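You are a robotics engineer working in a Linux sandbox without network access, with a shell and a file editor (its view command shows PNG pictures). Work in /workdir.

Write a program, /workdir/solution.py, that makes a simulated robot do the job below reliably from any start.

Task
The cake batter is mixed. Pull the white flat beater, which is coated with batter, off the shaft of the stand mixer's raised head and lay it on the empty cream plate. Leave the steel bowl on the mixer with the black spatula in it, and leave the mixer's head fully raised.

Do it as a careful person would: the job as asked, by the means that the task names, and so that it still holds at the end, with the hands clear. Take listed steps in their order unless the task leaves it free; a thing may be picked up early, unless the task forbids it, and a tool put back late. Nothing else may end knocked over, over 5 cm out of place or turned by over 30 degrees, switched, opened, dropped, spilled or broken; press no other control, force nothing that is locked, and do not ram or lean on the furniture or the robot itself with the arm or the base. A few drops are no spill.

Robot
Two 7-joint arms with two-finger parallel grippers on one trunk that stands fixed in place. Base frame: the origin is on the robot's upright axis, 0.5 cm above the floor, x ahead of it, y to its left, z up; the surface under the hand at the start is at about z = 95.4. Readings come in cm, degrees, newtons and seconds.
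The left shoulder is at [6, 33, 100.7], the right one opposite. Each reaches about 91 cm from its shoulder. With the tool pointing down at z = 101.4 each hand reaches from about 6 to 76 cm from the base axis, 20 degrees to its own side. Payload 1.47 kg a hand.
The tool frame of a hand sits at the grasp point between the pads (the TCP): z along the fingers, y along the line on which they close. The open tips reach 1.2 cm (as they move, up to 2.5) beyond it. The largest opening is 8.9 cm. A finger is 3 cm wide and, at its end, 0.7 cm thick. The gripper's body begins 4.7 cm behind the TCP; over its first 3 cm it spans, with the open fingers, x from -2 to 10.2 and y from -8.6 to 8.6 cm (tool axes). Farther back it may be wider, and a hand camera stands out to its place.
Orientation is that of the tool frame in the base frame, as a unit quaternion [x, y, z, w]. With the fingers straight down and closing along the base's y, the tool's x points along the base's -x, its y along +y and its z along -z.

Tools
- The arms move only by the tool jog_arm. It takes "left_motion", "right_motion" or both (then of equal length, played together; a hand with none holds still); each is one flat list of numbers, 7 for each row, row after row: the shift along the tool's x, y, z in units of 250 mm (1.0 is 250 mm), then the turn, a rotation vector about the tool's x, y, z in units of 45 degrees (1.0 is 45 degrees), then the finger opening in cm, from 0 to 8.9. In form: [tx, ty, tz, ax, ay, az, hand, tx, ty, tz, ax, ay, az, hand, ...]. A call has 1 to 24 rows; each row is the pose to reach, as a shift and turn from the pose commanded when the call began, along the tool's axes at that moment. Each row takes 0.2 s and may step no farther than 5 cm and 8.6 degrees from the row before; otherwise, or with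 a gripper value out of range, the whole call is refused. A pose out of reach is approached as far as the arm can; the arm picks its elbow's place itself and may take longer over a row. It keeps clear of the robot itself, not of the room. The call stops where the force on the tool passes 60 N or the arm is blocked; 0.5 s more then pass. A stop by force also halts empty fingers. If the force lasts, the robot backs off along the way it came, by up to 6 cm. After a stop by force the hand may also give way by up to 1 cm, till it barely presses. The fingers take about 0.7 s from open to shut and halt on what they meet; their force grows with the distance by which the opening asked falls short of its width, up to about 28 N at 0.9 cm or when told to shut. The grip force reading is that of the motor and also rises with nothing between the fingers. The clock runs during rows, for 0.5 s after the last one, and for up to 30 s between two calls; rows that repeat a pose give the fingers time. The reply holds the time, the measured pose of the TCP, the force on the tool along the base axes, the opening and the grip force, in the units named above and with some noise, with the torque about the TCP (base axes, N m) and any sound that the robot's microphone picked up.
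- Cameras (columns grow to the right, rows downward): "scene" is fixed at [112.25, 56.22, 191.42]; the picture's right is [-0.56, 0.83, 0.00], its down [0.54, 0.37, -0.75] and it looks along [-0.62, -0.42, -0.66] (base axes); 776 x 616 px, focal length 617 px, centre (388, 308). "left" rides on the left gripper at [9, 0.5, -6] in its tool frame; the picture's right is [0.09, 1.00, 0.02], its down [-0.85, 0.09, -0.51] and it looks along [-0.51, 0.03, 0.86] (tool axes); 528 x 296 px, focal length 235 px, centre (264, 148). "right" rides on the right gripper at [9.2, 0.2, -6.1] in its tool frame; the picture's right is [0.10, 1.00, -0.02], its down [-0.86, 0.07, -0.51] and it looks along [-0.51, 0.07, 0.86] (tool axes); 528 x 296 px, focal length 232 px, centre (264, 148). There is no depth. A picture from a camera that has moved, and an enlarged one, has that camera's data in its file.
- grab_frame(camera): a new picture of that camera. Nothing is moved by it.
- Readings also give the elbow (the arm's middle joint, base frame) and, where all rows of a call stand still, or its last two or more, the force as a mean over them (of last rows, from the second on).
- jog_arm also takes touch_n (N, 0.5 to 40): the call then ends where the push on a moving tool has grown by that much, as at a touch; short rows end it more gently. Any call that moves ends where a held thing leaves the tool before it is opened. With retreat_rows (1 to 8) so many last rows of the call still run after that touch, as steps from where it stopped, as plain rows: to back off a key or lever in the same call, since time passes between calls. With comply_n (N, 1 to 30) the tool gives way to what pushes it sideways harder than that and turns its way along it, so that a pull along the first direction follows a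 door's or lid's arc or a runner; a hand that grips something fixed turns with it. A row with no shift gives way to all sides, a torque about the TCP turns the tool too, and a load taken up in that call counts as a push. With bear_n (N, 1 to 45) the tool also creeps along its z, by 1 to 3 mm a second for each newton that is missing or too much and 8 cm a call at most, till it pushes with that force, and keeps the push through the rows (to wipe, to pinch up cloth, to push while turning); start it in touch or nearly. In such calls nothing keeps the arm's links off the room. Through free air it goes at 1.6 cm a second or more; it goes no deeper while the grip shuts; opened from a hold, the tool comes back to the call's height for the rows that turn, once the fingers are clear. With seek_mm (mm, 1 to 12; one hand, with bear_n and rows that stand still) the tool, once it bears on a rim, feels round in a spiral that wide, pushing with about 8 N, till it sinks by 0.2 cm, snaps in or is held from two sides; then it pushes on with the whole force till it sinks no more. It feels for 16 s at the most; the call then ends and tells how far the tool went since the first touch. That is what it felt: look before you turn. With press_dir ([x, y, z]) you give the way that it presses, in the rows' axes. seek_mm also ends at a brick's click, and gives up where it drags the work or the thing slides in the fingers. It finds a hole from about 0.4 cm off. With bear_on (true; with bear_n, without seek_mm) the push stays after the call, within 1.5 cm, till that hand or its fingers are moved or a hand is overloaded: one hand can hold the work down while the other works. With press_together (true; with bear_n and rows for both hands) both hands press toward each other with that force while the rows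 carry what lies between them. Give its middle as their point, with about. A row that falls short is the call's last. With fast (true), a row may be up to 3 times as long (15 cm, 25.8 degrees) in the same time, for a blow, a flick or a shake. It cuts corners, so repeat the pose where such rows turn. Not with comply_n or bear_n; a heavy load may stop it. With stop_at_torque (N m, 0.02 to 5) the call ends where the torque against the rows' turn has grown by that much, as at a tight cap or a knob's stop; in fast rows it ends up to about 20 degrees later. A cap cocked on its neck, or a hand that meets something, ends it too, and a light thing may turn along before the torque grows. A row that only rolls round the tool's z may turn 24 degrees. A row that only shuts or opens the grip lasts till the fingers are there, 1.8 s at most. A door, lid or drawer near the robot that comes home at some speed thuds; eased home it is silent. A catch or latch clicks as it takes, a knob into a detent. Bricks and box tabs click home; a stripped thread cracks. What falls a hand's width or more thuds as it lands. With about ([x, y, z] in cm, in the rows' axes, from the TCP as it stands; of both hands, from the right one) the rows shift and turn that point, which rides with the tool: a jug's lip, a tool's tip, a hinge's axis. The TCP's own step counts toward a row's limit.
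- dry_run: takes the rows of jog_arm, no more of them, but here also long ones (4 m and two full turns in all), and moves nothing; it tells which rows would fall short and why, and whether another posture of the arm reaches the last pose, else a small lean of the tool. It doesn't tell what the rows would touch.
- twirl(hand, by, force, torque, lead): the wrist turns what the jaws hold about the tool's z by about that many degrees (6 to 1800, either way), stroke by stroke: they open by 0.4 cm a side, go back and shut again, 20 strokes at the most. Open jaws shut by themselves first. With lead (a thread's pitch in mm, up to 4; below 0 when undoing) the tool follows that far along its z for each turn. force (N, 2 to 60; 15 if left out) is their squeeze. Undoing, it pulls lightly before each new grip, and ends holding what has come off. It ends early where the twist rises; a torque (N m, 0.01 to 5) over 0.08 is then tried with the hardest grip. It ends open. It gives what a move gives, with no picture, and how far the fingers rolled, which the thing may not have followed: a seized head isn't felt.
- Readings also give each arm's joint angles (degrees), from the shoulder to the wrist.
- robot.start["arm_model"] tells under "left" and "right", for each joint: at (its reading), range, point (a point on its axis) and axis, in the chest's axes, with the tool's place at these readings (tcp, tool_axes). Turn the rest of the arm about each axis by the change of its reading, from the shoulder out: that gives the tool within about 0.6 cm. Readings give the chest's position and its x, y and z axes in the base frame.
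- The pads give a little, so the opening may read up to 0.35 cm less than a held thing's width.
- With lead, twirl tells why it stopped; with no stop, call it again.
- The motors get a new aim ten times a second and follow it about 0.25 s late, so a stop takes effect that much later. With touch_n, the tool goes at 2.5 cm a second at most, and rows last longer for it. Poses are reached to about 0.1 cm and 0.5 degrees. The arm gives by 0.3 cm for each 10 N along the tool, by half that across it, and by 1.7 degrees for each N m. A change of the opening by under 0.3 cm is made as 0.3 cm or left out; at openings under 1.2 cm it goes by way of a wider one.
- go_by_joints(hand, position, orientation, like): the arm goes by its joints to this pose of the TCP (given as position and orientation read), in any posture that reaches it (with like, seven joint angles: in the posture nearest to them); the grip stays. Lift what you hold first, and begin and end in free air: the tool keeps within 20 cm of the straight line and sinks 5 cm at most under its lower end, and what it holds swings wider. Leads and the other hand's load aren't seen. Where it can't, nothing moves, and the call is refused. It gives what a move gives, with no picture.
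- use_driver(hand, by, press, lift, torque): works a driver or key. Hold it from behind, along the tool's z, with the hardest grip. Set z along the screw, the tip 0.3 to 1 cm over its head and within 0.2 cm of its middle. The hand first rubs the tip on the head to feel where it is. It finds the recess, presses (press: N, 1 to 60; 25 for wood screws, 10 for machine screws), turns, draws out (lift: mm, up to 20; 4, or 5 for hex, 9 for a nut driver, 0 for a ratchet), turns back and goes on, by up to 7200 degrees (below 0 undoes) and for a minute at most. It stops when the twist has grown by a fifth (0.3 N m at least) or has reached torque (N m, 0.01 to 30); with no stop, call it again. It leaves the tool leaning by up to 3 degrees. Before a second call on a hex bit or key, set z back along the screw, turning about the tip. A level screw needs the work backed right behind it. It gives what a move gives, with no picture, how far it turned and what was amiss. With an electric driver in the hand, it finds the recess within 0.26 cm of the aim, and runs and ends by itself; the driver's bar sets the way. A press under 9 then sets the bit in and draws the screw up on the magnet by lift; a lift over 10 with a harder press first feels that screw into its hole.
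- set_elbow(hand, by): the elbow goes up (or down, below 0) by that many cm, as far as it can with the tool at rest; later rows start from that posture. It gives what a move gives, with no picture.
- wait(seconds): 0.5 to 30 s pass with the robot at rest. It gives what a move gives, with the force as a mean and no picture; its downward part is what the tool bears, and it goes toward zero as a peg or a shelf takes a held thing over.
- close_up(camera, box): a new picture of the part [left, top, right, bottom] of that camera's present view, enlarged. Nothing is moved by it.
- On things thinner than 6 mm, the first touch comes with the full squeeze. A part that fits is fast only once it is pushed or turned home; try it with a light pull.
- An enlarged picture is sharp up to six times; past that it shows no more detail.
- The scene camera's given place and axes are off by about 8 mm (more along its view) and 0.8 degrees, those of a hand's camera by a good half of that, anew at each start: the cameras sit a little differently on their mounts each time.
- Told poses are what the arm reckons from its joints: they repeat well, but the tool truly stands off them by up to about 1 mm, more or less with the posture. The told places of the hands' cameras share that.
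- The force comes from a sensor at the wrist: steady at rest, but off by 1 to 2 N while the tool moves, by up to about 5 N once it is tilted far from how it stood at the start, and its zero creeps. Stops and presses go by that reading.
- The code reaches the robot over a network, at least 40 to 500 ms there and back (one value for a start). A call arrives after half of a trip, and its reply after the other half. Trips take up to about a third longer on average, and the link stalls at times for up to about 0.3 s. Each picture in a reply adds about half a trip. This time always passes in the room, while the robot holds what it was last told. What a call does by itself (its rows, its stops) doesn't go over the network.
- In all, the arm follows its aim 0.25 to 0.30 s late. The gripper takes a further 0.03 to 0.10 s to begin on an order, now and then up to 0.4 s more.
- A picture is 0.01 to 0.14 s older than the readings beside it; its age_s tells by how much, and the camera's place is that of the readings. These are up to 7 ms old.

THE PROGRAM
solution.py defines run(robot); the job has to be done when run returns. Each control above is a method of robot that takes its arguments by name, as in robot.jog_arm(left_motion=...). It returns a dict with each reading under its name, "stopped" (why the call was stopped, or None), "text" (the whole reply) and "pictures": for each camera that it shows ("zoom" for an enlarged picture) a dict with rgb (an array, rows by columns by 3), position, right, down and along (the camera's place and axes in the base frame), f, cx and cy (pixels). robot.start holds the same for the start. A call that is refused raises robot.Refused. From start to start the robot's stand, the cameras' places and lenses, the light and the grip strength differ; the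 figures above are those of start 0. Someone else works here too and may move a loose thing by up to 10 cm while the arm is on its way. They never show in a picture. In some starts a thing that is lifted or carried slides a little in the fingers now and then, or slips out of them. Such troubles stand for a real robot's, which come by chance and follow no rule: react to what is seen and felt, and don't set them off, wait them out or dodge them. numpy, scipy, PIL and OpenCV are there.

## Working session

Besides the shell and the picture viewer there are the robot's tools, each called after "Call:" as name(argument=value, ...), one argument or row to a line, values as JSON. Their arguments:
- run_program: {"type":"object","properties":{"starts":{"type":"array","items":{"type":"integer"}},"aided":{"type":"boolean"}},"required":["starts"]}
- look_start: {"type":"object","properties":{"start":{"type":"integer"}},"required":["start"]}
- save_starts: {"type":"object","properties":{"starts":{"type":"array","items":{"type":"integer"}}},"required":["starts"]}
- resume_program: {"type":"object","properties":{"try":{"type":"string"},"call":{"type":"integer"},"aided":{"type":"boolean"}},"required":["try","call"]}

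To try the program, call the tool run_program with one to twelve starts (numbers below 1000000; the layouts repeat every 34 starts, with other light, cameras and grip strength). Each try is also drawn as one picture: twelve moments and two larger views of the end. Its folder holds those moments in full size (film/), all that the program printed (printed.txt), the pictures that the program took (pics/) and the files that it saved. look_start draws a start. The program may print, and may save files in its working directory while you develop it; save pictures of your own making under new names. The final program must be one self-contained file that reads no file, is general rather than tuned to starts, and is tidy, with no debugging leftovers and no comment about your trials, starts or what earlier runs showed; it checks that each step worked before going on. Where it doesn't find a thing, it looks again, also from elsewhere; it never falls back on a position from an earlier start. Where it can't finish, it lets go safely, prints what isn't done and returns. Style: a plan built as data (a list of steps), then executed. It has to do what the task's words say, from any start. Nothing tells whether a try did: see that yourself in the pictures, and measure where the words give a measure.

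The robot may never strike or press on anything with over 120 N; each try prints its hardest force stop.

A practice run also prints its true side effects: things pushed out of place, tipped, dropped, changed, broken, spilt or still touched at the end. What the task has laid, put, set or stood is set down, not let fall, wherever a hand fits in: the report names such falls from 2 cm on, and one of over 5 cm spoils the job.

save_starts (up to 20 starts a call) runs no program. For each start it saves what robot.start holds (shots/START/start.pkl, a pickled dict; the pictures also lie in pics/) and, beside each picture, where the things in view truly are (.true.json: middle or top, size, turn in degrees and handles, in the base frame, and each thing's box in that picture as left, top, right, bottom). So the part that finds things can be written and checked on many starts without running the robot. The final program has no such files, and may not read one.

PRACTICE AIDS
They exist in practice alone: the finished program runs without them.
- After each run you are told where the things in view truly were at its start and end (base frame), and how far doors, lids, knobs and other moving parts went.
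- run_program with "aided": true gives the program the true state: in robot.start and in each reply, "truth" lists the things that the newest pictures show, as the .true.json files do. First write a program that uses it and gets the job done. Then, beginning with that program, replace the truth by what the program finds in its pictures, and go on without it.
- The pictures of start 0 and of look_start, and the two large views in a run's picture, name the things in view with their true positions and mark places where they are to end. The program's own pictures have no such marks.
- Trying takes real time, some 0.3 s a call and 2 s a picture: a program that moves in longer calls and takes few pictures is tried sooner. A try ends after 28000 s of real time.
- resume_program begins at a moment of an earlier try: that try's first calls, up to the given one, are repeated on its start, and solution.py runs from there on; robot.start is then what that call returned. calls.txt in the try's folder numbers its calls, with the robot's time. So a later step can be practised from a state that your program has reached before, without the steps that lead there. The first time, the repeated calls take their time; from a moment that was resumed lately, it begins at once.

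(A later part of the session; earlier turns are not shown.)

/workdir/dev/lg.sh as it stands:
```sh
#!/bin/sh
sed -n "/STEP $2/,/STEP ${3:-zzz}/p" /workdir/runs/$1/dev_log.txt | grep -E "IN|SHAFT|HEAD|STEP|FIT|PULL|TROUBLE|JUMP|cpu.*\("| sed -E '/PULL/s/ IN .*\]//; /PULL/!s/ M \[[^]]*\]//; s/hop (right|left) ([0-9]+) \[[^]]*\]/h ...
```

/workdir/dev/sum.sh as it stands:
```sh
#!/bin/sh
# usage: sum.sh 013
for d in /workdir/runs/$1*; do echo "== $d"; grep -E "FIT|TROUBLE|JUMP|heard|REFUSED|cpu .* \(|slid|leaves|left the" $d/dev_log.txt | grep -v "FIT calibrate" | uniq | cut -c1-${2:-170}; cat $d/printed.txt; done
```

Call:
run_program(
  starts=[2,15],
  aided=true,
)

```text
start 2: the program ran to its end; ended at 124 s after 92 calls; force stops 0; side effects: none; picture: runs/021_start2/film.png
truly, at the start (base frame, cm): flat beater middle [76.1, 27.4, 126.0], turned 50.0 degrees; cream side plate middle [80.6, -9.0, 98.3], turned 51.0 degrees; vanilla bottle cap middle [54.9, -62.6, 114.7], turned 176.0 degrees; vanilla bottle middle [54.9, -62.6, 105.6], turned 176.0 degrees; wire whisk middle [66.1, -34.0, 98.8], turned 114.0 degrees
truly, at the end (base frame, cm): flat beater middle [76.3, 27.8, 125.4], turned 59.0 degrees; cream side plate middle [80.6, -9.0, 98.3], turned 51.0 degrees; mixer gear hub middle [75.9, 35.3, 133.0], turned to -2.2 degrees (shut 0.0, open 360.0); beater shaft middle [76.0, 34.3, 130.5], turned to -5.3 degrees (shut 0.0, open 360.0); mixer head middle [75.6, 46.2, 129.3], turned to 57.0 degrees (shut 0.0, open 57.0); mixer speed dial middle [83.0, 47.1, 131.1], turned to 0.0 degrees (shut 0.0, open 180.0); rubber spatula middle [73.4, 19.6, 113.5], turned -109.0 degrees; steel mixing bowl middle [76.1, 26.0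, 108.6], turned 84.0 degrees; wire whisk middle [66.1, -34.0, 98.8], turned 114.0 degrees; plastic chopping board middle [72.7, -14.5, 96.7], turned 85.0 degrees; stand mixer middle [75.8, 35.8, 108.3], turned 92.0 degrees; vanilla bottle cap middle [54.9, -62.6, 114.7], turned 176.0 degrees; glass mixing bowl middle [90.4, -50.2, 101.4], turned 25.0 degrees
truly, parts that move: mixer gear hub turns from 0 (shut) to 360 (open) degrees: 0 at the start, -2.3 to 0 on the way, -2.2 at the end; beater shaft turns from 0 (shut) to 360 (open) degrees: 0 at the start, -5.6 to 0 on the way, -5.3 at the end; mixer head turns from 0 (shut) to 57 (open) degrees: 57 at the start, 56.7 to 57 on the way, 57 at the end; mixer speed dial turns from 0 (shut) to 180 (open) degrees: 0 at the start, 0 to 0 on the way, 0 at the end
could not pull the beater off: the beater did not come off
not done: pull the beater off, let go of the head, lift the beater clear, see how the beater is held, make way, carry the beater to the plate, line it up, lay it on the plate, see that it lies there

start 15: the program ran to its end; ended at 167 s after 125 calls; force stops 0; side effects: none; picture: runs/021_start15/film.png
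truly, at the start (base frame, cm): flat beater middle [72.6, 13.6, 128.0], turned 59.0 degrees; cream side plate middle [86.0, -23.0, 99.9], turned 76.0 degrees; mixer head middle [69.1, 32.4, 131.4], turned to 57.0 degrees (shut 0.0, open 57.0); striped dish cloth middle [52.9, 43.8, 97.9], its own corners [[60.8, 36.5, 97.7], [60.8, 37.1, 97.9], [60.5, 37.2, 98.1], [60.0, 36.7, 98.3]], 26% lying open; beater shaft middle [71.3, 20.5, 132.6], turned to -0.0 degrees (shut 0.0, open 360.0); mixer gear hub middle [71.1, 21.5, 135.2], turned to -0.0 degrees (shut 0.0, open 360.0); ring biscuit middle [62.8, 57.9, 114.3], turned 57.0 degrees; ring biscuit middle [59.8, 60.6, 114.9], turned 20.0 degrees; ring biscuit middle [66.8, 55.1, 113.8], turned -142.0 degrees; ring biscuit middle [63.7, 57.3, 110.8], turned -112.0 degrees; stand mixer middle [70.9, 22.0, 110.0], turned 101.0 degrees; ring biscuit middle [59.4, 61.1, 111.3], turned -137.0 degrees; mixer speed dial middle [76.4, 34.5, 133.2], turned to 0.0 degrees (shut 0.0, open 180.0); ring biscuit middle [64.8, 58.5, 113.1], turned 122.0 degrees; ring biscuit middle [67.1, 57.6, 114.5], turned 94.0 degrees; ring biscuit middle [61.2, 62.0, 113.0], turned 80.0 degrees
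truly, at the end (base frame, cm): flat beater middle [86.4, -22.9, 100.2], turned 1.0 degrees; cream side plate middle [85.9, -22.9, 99.9], turned 75.0 degrees; mixer gear hub middle [71.1, 21.6, 135.2], turned to -10.6 degrees (shut 0.0, open 360.0); plastic chopping board middle [75.9, -28.9, 98.2], turned 94.0 degrees; beater shaft middle [71.6, 20.6, 132.6], turned to -25.4 degrees (shut 0.0, open 360.0); mixer head middle [69.1, 32.4, 131.4], turned to 57.0 degrees (shut 0.0, open 57.0); mixer speed dial middle [76.4, 34.6, 133.2], turned to 0.0 degrees (shut 0.0, open 180.0); wire whisk middle [78.5, -49.0, 100.7], turned 50.0 degrees; rubber spatula middle [71.1, 5.4, 115.3], turned -100.0 degrees; steel mixing bowl middle [72.9, 12.2, 110.4], turned 93.0 degrees
truly, parts that move: mixer head turns from 0 (shut) to 57 (open) degrees: 57 at the start, 57 to 57 on the way, 57 at the end; beater shaft turns from 0 (shut) to 360 (open) degrees: -0 at the start, -25.4 to 1.2 on the way, -25.4 at the end; mixer gear hub turns from 0 (shut) to 360 (open) degrees: -0 at the start, -10.6 to 0.5 on the way, -10.6 at the end; mixer speed dial turns from 0 (shut) to 180 (open) degrees: 0 at the start, 0 to 0 on the way, 0 at the end
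```

```bash
cd /workdir && dev/lg.sh 021_start2 "find the plate"; dev/sum.sh 021_start15 120
```

```text
STEP find the plate t 12.4
  FIT calibrate [0.61 0.66 0.65] [ 1.1  -0.12 -1.61]
  FIT spot_plate [0.86 0.87 0.99] [ 0.11  0.01 -0.4 ] s 1.014
  FIT align [0.6] [0.58 1.36 4.36]
STEP choose a grip t 27.2
  cpu 0.4 (48, -6)
STEP keep the head from sinking t 27.2
   . 31 hop 2 [32.16, 31.06, 138.58] 8.9 SHAFT 0.0
   . 35 hop 0 [39.68, 53.39, 148.82] 8.9 HEAD 57.0
  FIT calibrate [0.85 0.85 0.84] [-0.04  0.34  0.53]
  FIT measure_beater [0.61] [-0.33  0.23  0.76] tilt -0.0 yaw -1.2
    42 l [68.39, 29.36, 131.75] F [-0.8, -1.1, -0.7] w 2.59 0.0 IN [-3.6  6.6  6.4] g [-0.8  0.5 -0.1]
  FIT measure_beater [0.6  0.45] [-0.18  0.2   0.59] tilt -0.0 yaw -0.7
    45 l [69.43, 29.77, 131.92] F [-0.7, -1.2, -0.7] w 2.59 0.1 IN [-3.5  6.7  5.3] g [-0.8  0.5 -0.1]
    46 l [73.85, 30.62, 132.38] F [-1.0, -1.3, -0.5] w 2.59 0.0 SHAFT -3.5 IN [-4.   6.5  0.9] g [-0.8  0.5 -0.1]
    48 l [73.82, 30.74, 132.38] F [-1.1, 0.6, -0.1] w 2.85 0.1 IN [-4.   6.7  0.9] g [-0.8  0.5 -0.1]
    49 l [73.83, 30.75, 132.37] F [-0.9, -0.1, -0.4] w 2.88 0.1 IN [-3.9  6.7  0.8] g [-0.8  0.5 -0.1]
    50 l [73.83, 30.79, 132.38] F [-0.9, 0.3, -0.6] w 3.17 0.1 IN [-4.1  6.7  0.9] g [-0.8  0.5 -0.1]
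    51 l [73.83, 30.79, 132.37] F [-0.9, 0.2, -0.7] w 3.17 0.0 IN [-4.   6.7  0.9] g [-0.8  0.5 -0.1]
    52 l [73.82, 30.88, 132.43] F [-1.2, 1.3, -1.8] w 3.52 0.0 IN [-4.2  6.8  0.9] g [-0.8  0.5 -0.1]
    53 l [73.82, 30.88, 132.43] F [-1.1, 1.3, -1.7] w 3.52 0.0 IN [-4.2  6.8  0.9] g [-0.8  0.5 -0.1]
    54 l [73.85, 30.93, 132.47] F [-0.5, 1.6, -1.1] w 3.84 0.0 SHAFT -3.8 IN [-4.2  6.9  0.9] g [-0.8  0.5 -0.1]
    55 l [73.84, 30.94, 132.48] F [-0.7, 0.1, -0.6] w 3.84 0.1 IN [-4.2  6.9  0.9] g [-0.8  0.5 -0.1]
    56 l [73.89, 30.97, 132.48] F [-0.1, 1.1, -0.7] w 4.19 0.0 SHAFT -4.5 IN [-4.2  6.9  0.9] g [-0.8  0.5 -0.1]
    57 l [73.88, 30.97, 132.48] F [0.8, 0.6, -1.7] w 4.19 0.0 IN [-4.2  6.9  1. ] g [-0.8  0.5 -0.1]
    58 l [73.96, 30.93, 132.45] F [2.2, 0.3, -1.5] w 4.51 0.0 SHAFT -5.3 IN [-4.3  6.9  0.8] g [-0.8  0.5 -0.1]
    59 l [73.95, 30.93, 132.45] F [2.5, -0.3, -1.4] w 4.51 0.0 IN [-4.3  6.9  0.9] g [-0.8  0.5 -0.1]
    60 l [73.85, 30.96, 132.54] F [-0.9, -1.6, -1.0] w 2.59 0.1 IN [-4.3  6.9  1. ] g [-0.8  0.5 -0.1]
    61 l [68.47, 29.58, 131.68] F [-0.8, -0.9, -0.9] w 2.59 0.1 IN [-4.2  6.7  6.5] g [-0.8  0.5 -0.1]
STEP grip the beater's sleeve t 80.7
  FIT calibrate [0.84 0.85 0.85 0.84] [-0.04  0.33  0.54]
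  FIT measure_beater [0.47] [-0.08  0.1   0.15] tilt 0.6 yaw 0.2
    75 l [70.41, 30.96, 131.83] F [-1.0, -0.8, -0.7] w 4.22 0.0 IN [6.  0.1 7. ] g [0.6 0.7 0.4]
  FIT measure_beater [0.47 0.49] [-0.17  0.04  0.2 ] tilt 0.3 yaw -0.7
    78 l [71.25, 31.09, 131.3] F [-0.9, -0.8, -0.3] w 4.22 0.0 IN [5.9 0.  5.9] g [0.6 0.7 0.4]
    79 l [75.25, 32.3, 129.63] F [-0.7, -0.8, 0.3] w 4.22 0.1 IN [6.  0.  1.5] g [0.6 0.7 0.4]
    81 l [75.22, 32.31, 129.54] F [-3.0, 0.4, -0.3] w 1.95 19.9 SHAFT -5.5 IN [ 6.  -0.   1.5] g [0.6 0.7 0.4]
  cpu 2.2 (48, -6)
STEP pull the beater off t 105.2
    82 PULL d [0. 0. 0.] F [ 0.2  2.3 -1.5] M [-0.   -0.04  0.06] w 1.95
    83 PULL d [ 0.01 -0.01 -0.01] F [-2.8  3.9 -2.4] M [-0.   -0.03  0.07] w 1.95 SHAFT -5.6
    84 PULL d [ 0.01 -0.01 -0.01] F [ 0.2  4.8 -1.4] M [-0.   -0.02  0.07] w 1.95
    85 PULL d [ 0.01 -0.05 -0.02] F [-1.4  6.  -1.6] M [ 0.02 -0.    0.12] w 1.95 HEAD 56.9 SHAFT -5.3
    86 PULL d [ 0.01 -0.06 -0.01] F [-0.7  7.  -2. ] M [ 0.01 -0.04  0.09] w 1.95
    87 PULL d [ 0.01 -0.1  -0.02] F [-1.8  8.1 -2. ] M [ 0.04 -0.03  0.1 ] w 1.95 HEAD 56.7
    88 PULL d [ 0.01 -0.1  -0.02] F [-1.3  6.  -1.6] M [ 0.02 -0.01  0.13] w 1.95
    89 PULL d [-0.   -0.1  -0.02] F [ 0.5  5.3 -1. ] M [ 0.08 -0.02  0.13] w 1.95
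  TROUBLE the beater did not come off
    90 PULL d [ 0.02 -0.12 -0.  ] F [0.  0.1 0.1] M [ 0.07 -0.06  0.12] w 3.01 HEAD 57.0
    91 PULL d [-5.   -0.22  2.59] F [ 0.   0.3 -0.2] M [ 0.07 -0.08  0.1 ] w 3.01
    92 PULL d [-11.95   1.7    5.24] F [-0.1  0.  -0.4] M [ 0.07 -0.09  0.16] w 3.01
== /workdir/runs/021_start15
  FIT find_mixer [0.56 0.51 0.62] [-0.02  0.16  0.22] hd -2.6 s 1.011
  FIT find_mixer [0.53 0.57 0.54] [-0.09  0.31  0.18] hd 0.7 s 1.011
  FIT spot_plate [0.84 0.95 0.96] [ 0.04  0.1  -0.05] s 1.005
  FIT align [0.72] [-0.15 -0.11 -0.39]
  cpu 0.2 (42, 6)
  FIT measure_beater [0.56 0.  ] [0.26 0.31 0.2 ] tilt -0.0 yaw 0.9
  FIT measure_beater [0.49] [-0.64 -0.09  0.64] tilt -0.0 yaw -0.8
  FIT measure_beater [0.47 0.45] [-0.32  0.    0.36] tilt -0.0 yaw -0.0
  cpu 2.2 (42, 6)
    78 PULL d [ 0.59 -1.79  0.06] F [-0.1 -0.   0.1] M [0.05 0.15 0.07] w 1.98 SHAFT -25.4 IN [6.1 0.1 0.4] g [0.6 0.8 0
  FIT measure_held [0.35 0.5 ] [-0.01  0.16 -0.33] tilt -1.0 yaw -1.5
  FIT   pitch 6 roll 43 grip at [-0.29 -1.77  0.67]
  FIT measure_held [0.35 0.42] [-0.05 -0.01 -0.32] tilt 0.9 yaw 0.2
  FIT   pitch 2 roll 44 grip at [-0.09 -1.52  0.6 ]
  FIT spot_plate [0.23 0.15 0.66] [-0.09  0.34 -0.05] s 1.005
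  FIT spot_plate [0.14 0.15 0.65] [-0.06  0.36 -0.05] s 1.005
  FIT spot_plate [0.95 0.14 0.95] [ 0.    0.18 -0.05] s 1.005
  FIT measure_beater [0.76 0.68] [-0.79  0.16  0.41] tilt -2.0 yaw -0.1
```

```bash
cd /workdir && ls && wc -l src/*.py dev/*.py
```

```text
__pycache__
build.sh
dev
pics
runs
shots
solution.py
src
start0
   38 src/00_head.py
   55 src/10_geom.py
   73 src/20_shapes.py
  116 src/25_vision.py
   73 src/30_arm.py
  128 src/40_plan.py
  102 src/50_things.py
  181 src/60_robot.py
  378 src/70_job.py
   19 dev/e1.py
    6 dev/e2.py
   20 dev/e3.py
   21 dev/e4.py
   25 dev/e5.py
   52 dev/env.py
   35 dev/kin.py
   64 dev/lib.py
   15 dev/mont.py
    2 dev/once.py
   22 dev/t.py
   13 dev/tab.py
   87 dev/wrap.py
   14 dev/y1.py
   26 dev/y2.py
 1565 total
```

```bash
cd /workdir && cat src/00_head.py src/10_geom.py src/20_shapes.py
```

```text
"""Pull the flat beater off the stand mixer and lay it on the plate.

Things are found by fitting line drawings of them to the edges in the pictures. The mixer's head would sink under the
pull, so one hand steadies it while the other pulls; a hand that has to work alone first eases the beater out of its
seat by spreading its fingers against the hub. Lengths are in cm, angles in degrees, forces in N.
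"""

from collections import namedtuple
from contextlib import suppress
from functools import cache
from itertools import product

import cv2
import numpy as np
from scipy import ndimage
from scipy.sparse.csgraph import dijkstra
from scipy.spatial.transform import Rotation

FULL_OPENING = 8.9
APPROACH_OPENING = 4.2
GRIP_AHEAD = 0.6  # from the TCP to the middle of the pads
GRIP_BELOW_MOUTH = 1.6
PULL_LENGTH = 3.0
STEADY_FORCE = 18
STEADIED_PULL_LIMIT = 45
LONE_PULL_LIMIT = 7
SIDE_FORCE = 2.7  # the pulling hand gives way sideways above this, so that the hub stays put
ARM_STIFFNESS = 28
HOVER = 9
ATTEMPTS = 6

LINK_RADII = (6.5, 7, 6, 6, 6.5, 6.5, 6, 5.5, 5, 4.5, 5, 5.5, 5.5, 5.5)
JOINT_WEIGHTS = np.array([0.6, 1.0, 0.5, 0.7, 0.3, 0.5, 0.25])
STRAIGHT_ELBOW = 35
TONE_MIX = np.float32([[0.33, 0.8, 0.8], [0.33, 0.8, -0.8], [0.33, -1.6, 0]])
RANDOM = np.random.default_rng(0)


# ---------------------------------------------------------------- geometry

X, Y, Z = np.eye(3)


def unit(v):
    v = np.asarray(v, float)
    return v / np.maximum(np.linalg.norm(v, axis=-1, keepdims=True), 1e-9)


def length(v):
    return np.linalg.norm(v, axis=-1)


def turn(axis, degrees):
    return Rotation.from_rotvec(np.multiply.outer(np.radians(degrees), axis)).as_matrix()


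def pose(axes=np.eye(3), place=(0, 0, 0)):
    """A 4 x 4 rigid transform, or a stack of them."""
    axes = np.asarray(axes, float)
    frame = np.zeros(axes.shape[:-2] + (4, 4))
    frame[..., :3, :3], frame[..., :3, 3], frame[..., 3, 3] = axes, place, 1
    return frame


def pivot(point, rotation):
    return pose(rotation, point - rotation @ point)


def tool_axes(z, toward_camera):
    y = unit(np.cross(z, toward_camera))
    return np.c_[np.cross(y, z), y, z]


def shifted(frame, by):
    return pose(frame[..., :3, :3], frame[..., :3, 3] + by)


def backed(frame, by):
    """The tool's pose drawn back along its fingers."""
    return shifted(frame, -by * frame[..., :3, 2])


def apply(frame, points):
    points = np.asarray(points, float)
    if points.ndim == 1:
        return frame[..., :3, :3] @ points + frame[..., :3, 3]
    return points @ np.swapaxes(frame[..., :3, :3], -1, -2) + frame[..., None, :3, 3]


def span(a, b, count):
    return np.linspace(np.asarray(a, float), np.asarray(b, float), count)


# ---------------------------------------------------------------- drawings of the things, in cm

def resampled(corners, spacing):
    """Evenly spaced points along a line through the corners, and its direction at each."""
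    corners = np.array(corners, float)
    run = np.r_[0, np.cumsum(length(np.diff(corners, axis=0)))]
    marks = np.linspace(0, run[-1], max(2, round(run[-1] / spacing)) + 1)
    ends, middles = (np.transpose([np.interp(at, run, c) for c in corners.T])
                     for at in (marks, (marks[1:] + marks[:-1]) / 2))
    return middles, unit(np.diff(ends, axis=0))


def edge(corners, spacing, radius=0.0, away_from=(0, 0, 0)):
    """Outline rows (point, direction, outward, radius) for a sharp edge, or for one side of a round bar."""
    points, directions = resampled(corners, spacing)
    return np.float32(np.c_[points, directions, points - away_from, np.full(len(points), radius)])


def bar(corners, spacing, radius):
    """Outline rows for both sides of a round bar."""
    return np.vstack([edge(corners, spacing, side * radius, (31, 17, 23)) for side in (-1, 1)])


def hoop(centre, radius, first, second, start=0, end=360):
    angles = np.radians(np.linspace(start, end, 61))[:, None]
    return centre + radius * (np.cos(angles) * first + np.sin(angles) * second)


def moved(frame, outline):
    rows = outline[:, :9].reshape(-1, 3, 3) @ frame[:3, :3].T
    rows[:, 0] += frame[:3, 3]
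    return np.float32(np.c_[rows.reshape(-1, 9), outline[:, 9]])


def blade(*corners):
    return [(0, up, side) for side, up in corners]


BLADE_RIM = blade((-6.55, -5.7), (-6.7, -7), (-6.4, -8.7), (-5.7, -10.3), (-4.6, -11.9), (-3, -13.3), (-1.5, -14),
                  (0, -14.2), (1.5, -13.95), (3, -13.25), (4.5, -11.95), (5.6, -10.3), (6.35, -8.5), (6.65, -7), (6.5, -6))
SHOULDERS = blade((6.3, -5.5), (5.7, -4.85), (4.7, -4.45), (1, -4), (-1, -4), (-4.7, -4.45), (-5.7, -4.9))
PLATE_RADIUS = 10.4
RAISED_HEAD = pose(turn(X, 33))
SEATED_BEATER = RAISED_HEAD @ pose(turn(Y, -26))
FINGER = np.array([(-1.45, 4.45, -1.2), (-1.45, 4.45, 1.2), (1.45, 4.45, 1.2), (1.45, 5.15, 1.25), (1.45, 5.35, -1.8)])

FINGERS_OUTLINE = np.vstack([edge(FINGER[k:k + 2] * (1, side, 1), spacing)
                             for side in (-1, 1) for k, spacing in enumerate((0.3, 0.25, 0.12, 0.3))])


def beater_outline(spacing):
    return np.vstack([
        edge(BLADE_RIM, spacing, 0.5, (0, -8, 0)), edge(BLADE_RIM[-3:], spacing, -0.5, (0, -8, 0)),
        bar(SHOULDERS[:4], spacing, 0.33), bar(SHOULDERS[4:], spacing, 0.33),
        bar(blade((0, -0.4), (0, -3)), spacing * 0.7, 0.95), bar(blade((0, -4.5), (0, -5.9)), spacing, 0.4),
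        bar(blade((1.4, -8.5), (4, -10.1)), spacing, 0.58), edge(blade((-0.9, -0.25), (0.9, -0.25)), spacing * 0.7),
        edge(blade((-4.2, -7.75), (-2, -8.1), (-0.7, -7.7)), spacing)])


def head_outline(spacing):
    stripe = [(-5.85, 5.9, -17), (-5.85, 5.9, -2.7), (-5.85, 7.5, -2.7), (-5.85, 7.5, -17)]
    return np.vstack([edge(hoop((0, up, 1.55), radius, Z, -X, -10, 160), spacing)
                      for up, radius in ((1.6, 3.5), (3.2, 4.8), (5, 4.9))] + [edge(stripe, 2 * spacing)])


def mixer_outline(spacing):
    return np.vstack([moved(SEATED_BEATER, beater_outline(spacing)), edge(hoop((0, -7.7, -12.2), 11, X, Y), 1.6 * spacing)])


def plate_outline(spacing):
    return edge(hoop((0, 0, 0), PLATE_RADIUS, X, Y), spacing)
```

```bash
cd /workdir && cat src/70_job.py
```

```text
# ---------------------------------------------------------------- the job

class Job:
    """What is known of the room, and the steps of the job."""

    def __init__(self, robot):
        self.link = Link(robot)
        self.scene, self.left, self.right = SceneCamera(self.link), Hand(self.link, "left"), Hand(self.link, "right")
        self.taker = self.right
        self.mixer = self.head = self.plate = self.beater = None
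        self.grip = self.grip_postures = self.rest = self.laying = None
        self.wedge_tries, self.is_off, self.is_laid = 0, False, False

    def state(self):
        return "laid" if self.is_laid else "held" if self.taker.held else "loose" if self.is_off else "seated"

    # ---- moving about

    def other(self, hand):
        return self.left if hand is self.right else self.right

    def room(self, clutter=7):
        """The obstacles that stand still, with things up to some height lying anywhere on the counter."""
        if self.mixer is None:
            return [box(pose(), (25, -200, 0), (200, 200, 108)), box(pose(), (42, -200, 0), (200, 200, 152))]
        return self.head.body() + self.mixer.stand() + self.mixer.surroundings() + [self.mixer.worktop(clutter)]

    def space(self, hand):
        obstacles = self.room() + [self.other(hand).shape()]
        if self.beater and not self.taker.held:
            balls = self.beater.balls()
            obstacles.append(cluster(balls[:, :3], balls[:, 3]))
        return Space(hand.arm, hand.carried(), obstacles)

    def travel(self, hand, goal):
        hand.withdraw()
        hand.travel(self.space(hand), goal)

    def face(self, hand, target, eyes):
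        """Bring a hand's camera to one of the eyes, the first ones being the better, if there is a way."""
        hand.set_fingers(FULL_OPENING)
        poses = hand.vantages(eyes, target)
        costs = np.repeat(15 * np.arange(len(eyes)), len(poses) // len(eyes))
        choice = self.space(hand).choose(poses[:, None], costs, hand.joints, 2.5)
        if choice:
            with suppress(Refusal):
                self.travel(hand, choice[1][0])
        hand.settle()

    def overlook(self, hand, target, bearing=0):
        """Bring a hand's camera over a place on the counter, from its shoulder's side."""
        home = unit((hand.arm.points[0] - target) * (1, 1, 0))
        self.face(hand, target, [target + far * turn(Z, bearing + aside) @ home + up * Z
                                 for far in (24, 34, 44, 56) for aside, up in ((0, 30), (15, 40), (-15, 40))])

    def back_off(self):
        """Take the hands off the mixer and out of tight places."""
        with suppress(Trouble):
            if self.taker.way_out and not self.taker.held:
                self.taker.set_fingers(3)
        for hand in (self.taker, self.other(self.taker)):
            with suppress(Trouble):
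                hand.withdraw()

    # ---- finding things

    def find_mixer(self):
        headings = [(turn(Z, heading), 0.96) for heading in (-8, 8, 24)]
        cameras = (self.left, self.right, self.scene)
        for height, aside in ((134, 0), (145, 8), (126, -8)):
            for hand, y in ((self.right, -18), (self.left, 24)):
                self.face(hand, (62, 15 + aside, 118), [(x, y + aside, height + up) for x in (24, 28, 20) for up in (0, 5)])
                hand.calibrate()
            views = [camera.look() for camera in cameras]
            guesses = search(mixer_outline(2.5), views, (40, -10, 105), (92, 50, 145), headings, 6)
            frame, scale, _ = best_fit(mixer_outline(1), views, guesses, (1, 1, 1, 0, 0, 6, 0.05), (1, 0.5, 0.25))
            views = [camera.look(Mixer(frame, scale).at(0, -6, -6), 13) for camera in cameras]
            frame, scale, match = best_fit(mixer_outline(0.6), views, [(frame, scale)] * 3,
                                           (0.4, 0.4, 0.4, 0, 0, 2, 0.015), (0.3, 0.15, 0.1))
            if match.mean() > 0.33:
                self.mixer = Mixer(frame, scale)
                self.head, self.beater = self.mixer.head, self.mixer.seated
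                return
        raise Trouble("the mixer was not found")

    def spot_plate(self, cameras):
        """Look for the plate's rim in front of the mixer; tells whether it was seen."""
        views, (x, y, _) = [camera.look() for camera in cameras], self.mixer.at(3, -44, 0)
        if self.plate:
            heights, sizes, spread = (self.plate.frame[2, 3],), (self.plate.scale,), (1, 1, 0, 0, 0, 0, 0)
        else:
            heights, sizes = self.mixer.counter + np.array((2, 4)), self.mixer.scale * np.array((0.95, 1.05))
            spread = (1, 1, 0.6, 0, 0, 0, 0.03)
        guesses = search(plate_outline(2), views, (x - 30, y - 30, heights[0]), (x + 30, y + 24, heights[-1]),
                         [(np.eye(3), size) for size in sizes])
        frame, scale, match = best_fit(plate_outline(1), views, guesses, spread, (1, 0.5, 0.25))
        seen = match.max() > 0.5 if self.plate else np.sort(match)[-2] > 0.55
        if seen:
            self.plate = Plate(frame, scale)
        return seen

    def find_plate(self):
        self.plate = None
        for aside, bearing in ((0, 0), (-12, 25), (12, -25)):
            self.overlook(self.right, self.mixer.at(3, aside - 44, -31), bearing)
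            self.right.calibrate()
            if aside:
                self.overlook(self.left, self.mixer.at(3, aside - 44, -31))
            if self.spot_plate((self.left, self.right, self.scene)):
                rim = hoop(apply(np.linalg.inv(self.mixer.frame), self.plate.frame[:3, 3]), PLATE_RADIUS * self.plate.scale, X, Y)
                self.scene.align(np.vstack([mixer_outline(1), edge(rim / self.mixer.scale, 1)]), self.mixer.frame, self.mixer.scale)
                return
        raise Trouble("the plate was not found")

    def plate_has_moved(self):
        """Look at the plate again, with the free hand's camera too if the others don't show it."""
        before, free = self.plate.frame[:3, 3], self.other(self.taker)
        for bearing in (None, 0, 25, -25):
            if bearing is not None:
                self.overlook(free, before, bearing)
            if self.spot_plate((self.taker, free, self.scene)):
                return length(self.plate.frame[:3, 3] - before) > 1.2
        raise Trouble("the plate was lost from sight")

    def measure_beater(self, views, spread, least=0.25):
        guesses = [(self.beater.frame, self.beater.scale)] * 3
        frame, scale, match = best_fit(beater_outline(0.5), views, guesses, spread, (0.8 * spread[0], 0.2, 0.1))
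        if match.mean() < least:
            raise Trouble("the beater is not where it was expected")
        self.beater = Beater(frame, scale)

    def measure_held(self):
        """See how the beater sits in the fingers: it may have pivoted or slid between the pads."""
        hand, held = self.taker, self.taker.held
        views = [hand.look(), self.scene.look(apply(hand.pose, held.middle()), 14)]
        pinch = hand.pose @ pose(tool_axes(Y, held.frame[:3, 1]), GRIP_AHEAD * Z)
        fits = [fit(beater_outline(0.7), views, hand.pose @ held.swung(swing).frame, held.scale,
                    (0.4, 0.4, 0.03, 4, 0, 6, 0), (0.5, 0.25, 0.12), pinch) for swing in (0, 0, -12, 12, 25, 40, 55, 70, 85)]
        frame, scale, match = fits[np.argmax([found[2].sum() + 0.08 * (k < 2) for k, found in enumerate(fits)])]
        if match.mean() > 0.2:
            hand.held = Beater(np.linalg.inv(hand.pose) @ frame, scale)

    # ---- taking the beater off

    def lift(self):
        return self.mixer.frame[:3, :3] @ (0, -2, 6)

    def choose_grip(self):
        """The right hand takes the beater if it can; the farther the plate, the more the hand has to lean over it."""
        grips = list(product(range(24, 55, 6), (-6, 0, 6, 12)))
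        routes = []
        for grip in grips:
            grasp = self.beater.grasp(*grip)
            off = shifted(grasp, -PULL_LENGTH * self.mixer.up_shaft)
            routes.append([grasp, backed(grasp, 7), backed(grasp, 15), backed(grasp, 7), off, shifted(off, self.lift())])
        for hand in (self.right, self.left):
            distance = length(self.plate.frame[:3, 3] - hand.arm.points[1])
            best = np.interp(distance, (70, 84), (27, 45)), np.interp(distance, (76, 86), (6, -4))
            space = Space(hand.arm, gripper_balls(APPROACH_OPENING), self.room())
            choice = space.choose(routes, 8 * np.abs(np.subtract(grips, best)).sum(1), hand.joints, 0.8)
            if choice:
                self.taker, self.grip, self.grip_postures = hand, grips[choice[0]], choice[1]
                return
        raise Trouble("the beater is out of reach")

    def spare_head(self):
        """Keep the coming pull from lowering the head."""
        if self.taker is self.right:
            self.steady_head(self.left)
        else:
            self.loosen_beater(self.left)

    def steady_head(self, hand):
        mixer = self.mixer
        hand.set_fingers(0)
        leans = list(product((-30, -15, 0, 15, 30), (9, 16, 24, 32)))
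        routes = [[shifted(mixer.head.press(*lean), k * mixer.to_nose) for k in (3.5, 6)] for lean in leans]
        space = Space(hand.arm, hand.carried(), self.room() + [self.taker.shape(self.grip_postures[:5])])
        choice = space.choose(routes, [abs(swing) + abs(tilt - 24) for swing, tilt in leans], hand.joints, 1.0)
        if choice is None:
            raise Trouble("the mixer's head is out of reach")
        over = routes[choice[0]][0]
        self.travel(hand, choice[1][1])
        self.measure_beater([self.scene.look(self.beater.middle(), 12), self.taker.look()], (0.1, 0, 0, 0, 0, 0, 0), 0.15)
        hand.way_out = [over, backed(over, 14)]
        hand.reach(over)
        rest = hand.settle()
        if not hand.glide(shifted(over, -5 * mixer.to_nose), 0.25, touch_n=5):
            raise Trouble("the fingers did not meet the mixer's head")
        wanted = rest + STEADY_FORCE * unit(mixer.to_nose - 0.2 * mixer.up_shaft)
        lacking = wanted - hand.reading("contact_force")
        for _ in range(8):
            lacking = wanted - hand.nudge(-lacking / ARM_STIFFNESS)
            if lacking @ mixer.to_nose < 3:
                return
        if lacking @ mixer.to_nose > STEADY_FORCE / 2:
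            raise Trouble("the mixer's head gives way")

    def approach(self, hand, target, spread, opening):
        """Bring the fingers from some way back to a pose that goes with the beater, looking at it twice on the way."""
        hand.settle()
        hand.calibrate()
        views = [hand.look()]
        self.measure_beater(views, spread)
        hand.way_out, hand.opening = [hand.pose], opening
        hand.reach(backed(target(), 5.5))
        hand.settle()
        self.measure_beater(views + [hand.look()], spread)
        hand.way_out.insert(0, backed(target(), 5.5))
        hand.reach(backed(target(), 4.5))
        return hand.glide(target(), 0.4, touch_n=6)

    def loosen_beater(self, hand):
        """Spread the fingers between the hub and the beater's shoulder, so far that it hangs loosely on the shaft."""
        def wedge():
            return shifted(self.head.wedge(12), self.beater.at(0, -3, 0) - self.head.at(0, -3, 0))

        up, snug = self.mixer.up_shaft, 5.4 * self.mixer.scale - 1.6
        route = [backed(wedge(), back) for back in (5, 10, 15)]
        choice = Space(hand.arm, gripper_balls(snug), self.room()).choose([route], 0, self.grip_postures[2], 0.5, 100)
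        if choice is None:
            raise Trouble("the beater's shoulder is out of reach")
        self.travel(hand, choice[1][2])
        if self.approach(hand, wedge, (0.4, 0.4, 0.4, 0, 2, 0, 0), snug - 1.4):
            raise Trouble("the fingers did not get in beside the shaft")
        rest = hand.settle()
        self.wedge_tries += 1
        for opening in np.arange(snug - 1.05, snug + 0.4 + 0.35 * min(self.wedge_tries, 2), 0.35):
            hand.set_fingers(opening)
            hand.nudge((hand.reading("contact_force") - rest) @ up / ARM_STIFFNESS * up)
        hand.set_fingers(snug - 1.4)
        hand.withdraw()
        hand.set_fingers(FULL_OPENING)

    def grip_sleeve(self):
        hand = self.taker
        self.travel(hand, self.grip_postures[2])
        droop = 4 if self.wedge_tries else 0
        if self.approach(hand, lambda: self.beater.grasp(*self.grip), (0.4, 0.4, 0.4, droop, 2, droop, 0), APPROACH_OPENING):
            raise Trouble("the fingers met something beside the sleeve")
        self.rest = hand.settle()
        hand.set_fingers(0)
        if abs(hand.reading("gripper_width") - 2 * self.beater.scale) > 0.4:
            raise Trouble("the fingers did not close on the sleeve")

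    def pull(self):
        hand, up = self.taker, self.mixer.up_shaft
        limit = STEADIED_PULL_LIMIT if hand is self.right else LONE_PULL_LIMIT
        began, load, gone = hand.pose, np.zeros(3), 0
        for _ in range(45):
            side = load - (load @ up) * up
            give = unit(side) * max(length(side) - SIDE_FORCE, 0) / ARM_STIFFNESS
            step = 0.15 if gone < 1.5 else PULL_LENGTH - gone
            load = hand.nudge(give + 0.02 * self.mixer.across - step * up) - self.rest
            gone = (began - hand.pose)[:3, 3] @ up
            if gone > PULL_LENGTH - 0.3 or load @ up > limit:
                break
        if load @ up > 2 or gone < 2:
            hand.nudge(load / ARM_STIFFNESS)
            hand.glide(began, 0.4)
            raise Trouble("the beater did not come off")
        hand.held, hand.way_out, self.is_off = self.beater.moved(np.linalg.inv(began)), [], True

    def release_head(self):
        self.other(self.taker).withdraw()

    def lift_clear(self):
        self.taker.reach(shifted(self.taker.pose, self.lift()), 0.5, touch_n=8)

    # ---- laying it on the plate

    def layings(self, held):
        """Tool poses in which the beater lies about flat and just meets the plate, and how poor each of them is."""
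        middle = self.plate.frame[:3, 3]
        inward = unit((self.taker.arm.points[0] - middle) * (1, 1, 0))
        heading, nod, bank, short = np.transpose(list(product(range(0, 360, 15), (0, 6), (-24, -12, 0, 12, 24), (0, 1.5, 3))))
        axes = turn(Z, heading) @ turn(X, nod) @ turn(Y, bank + 90 * np.sign(held.frame[2, 0]))
        tools = pose(axes, middle + np.outer(short, inward)) @ np.linalg.inv(pose(held.frame[:3, :3], held.middle()))
        sink = np.minimum(self.plate.gap(tools, held.balls()), self.plate.gap(tools, gripper_balls(2 * held.scale + 1)))
        fall = np.maximum(0.4 * self.plate.scale - sink, 0)
        kept = (tools[:, :3, 2] @ inward < 0.3) & (fall < 3.5)
        return shifted(tools, np.outer(-sink, Z))[kept], (60 * fall + 40 * short)[kept]

    def carry(self):
        """Hover over the plate. A beater that hangs askew is to meet it tip first and pivot back as the hand sinks."""
        hand, held = self.taker, self.taker.held
        space = Space(hand.arm, hand.carried()[:3], self.room(6))
        swung = np.degrees(np.arctan2(-held.frame[2, 1], -held.frame[0, 1]))
        for back in (swung - min(swung, 20), swung - 30, swung):
            tools, costs = self.layings(held.swung(-back))
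            arc = [held.swung(-back).tip() - held.swung(-back * k).tip() for k in (0, 0.33, 0.67, 1)]
            for batch in np.array_split(np.argsort(costs), len(costs) // 80 + 1)[:len(costs)]:
                paths = tools[batch, None] @ pose(np.tile(np.eye(3), (4, 1, 1)), arc)
                routes = np.stack([paths[:, -1], paths[:, 0], shifted(paths[:, 0], HOVER * Z)], 1)
                choice = space.choose(routes, costs[batch], hand.joints, 1.0, 10)
                if choice:
                    self.laying = paths[choice[0]]
                    self.travel(hand, choice[1][2])
                    return
        raise Trouble("the plate is out of reach")

    def make_way(self):
        """Where the left hand carries, the right one leaves the room over the plate to it."""
        if self.taker is self.left:
            middle = self.plate.frame[:3, 3]
            self.face(self.right, middle, [(x, middle[1] - 28, middle[2] + up) for x in (36, 30) for up in (34, 42)])

    def line_up(self):
        for _ in range(4):
            self.taker.settle()
            before = self.taker.held.middle()
            self.measure_held()
            if not self.plate_has_moved() and length(self.taker.held.middle() - before) < 1:
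                return
            self.carry()

    def lay(self):
        hand, end = self.taker, self.laying[-1]
        hand.way_out = [hand.pose]
        for tool in self.laying:
            if length(tool[:3, 3] + 2 * Z - hand.pose[:3, 3]) > 1:
                hand.glide(shifted(tool, 2 * Z), 0.5, touch_n=6)
        if not hand.glide(shifted(end, -3 * Z), 0.25, touch_n=4) or hand.pose[2, 3] > end[2, 3] + 3:
            raise Trouble("the plate was not felt where it was seen")
        if self.plate_has_moved():
            raise Trouble("the plate was moved")
        self.beater, hand.held = hand.held.moved(hand.pose), None
        hand.opening = hand.reading("gripper_width") + 1
        hand.nudge(0.25 * Z)
        hand.way_out = [backed(hand.pose, 4), shifted(backed(hand.pose, 8), 8 * Z)]
        hand.withdraw()

    def check_beater(self):
        self.overlook(self.taker, self.plate.frame[:3, 3])
        self.plate_has_moved()
        self.measure_beater([camera.look(self.beater.middle(), 13) for camera in (self.taker, self.scene)], (1, 1, 1, 8, 8, 8, 0), 0.35)
        off = self.beater.middle() - self.plate.frame[:3, 3]
        if length(off[:2]) > 4.5 * self.plate.scale or abs(off[2]) > 2.5:
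            raise Trouble("the beater does not lie on the plate")
        self.is_laid = True


Step = namedtuple("Step", "name action")

TAKE_OFF = [
    Step("find the mixer", Job.find_mixer),
    Step("find the plate", Job.find_plate),
    Step("choose a grip", Job.choose_grip),
    Step("keep the head from sinking", Job.spare_head),
    Step("grip the beater's sleeve", Job.grip_sleeve),
    Step("pull the beater off", Job.pull),
    Step("let go of the head", Job.release_head),
    Step("lift the beater clear", Job.lift_clear),
]
LAY_DOWN = [
    Step("see how the beater is held", Job.measure_held),
    Step("make way", Job.make_way),
    Step("carry the beater to the plate", Job.carry),
    Step("line it up", Job.line_up),
    Step("lay it on the plate", Job.lay),
    Step("see that it lies there", Job.check_beater),
]
PLANS = {"seated": TAKE_OFF + LAY_DOWN, "held": LAY_DOWN, "loose": [], "laid": []}


def run(robot):
    job = Job(robot)
    for _ in range(ATTEMPTS):
        plan = list(PLANS[job.state()])
        try:
            while plan:
                plan[0].action(job)
                plan.pop(0)
            return
        except Trouble as trouble:
            print(f"could not {plan[0].name}: {trouble}")
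            job.back_off()
    print("not done:", ", ".join(step.name for step in plan))
```

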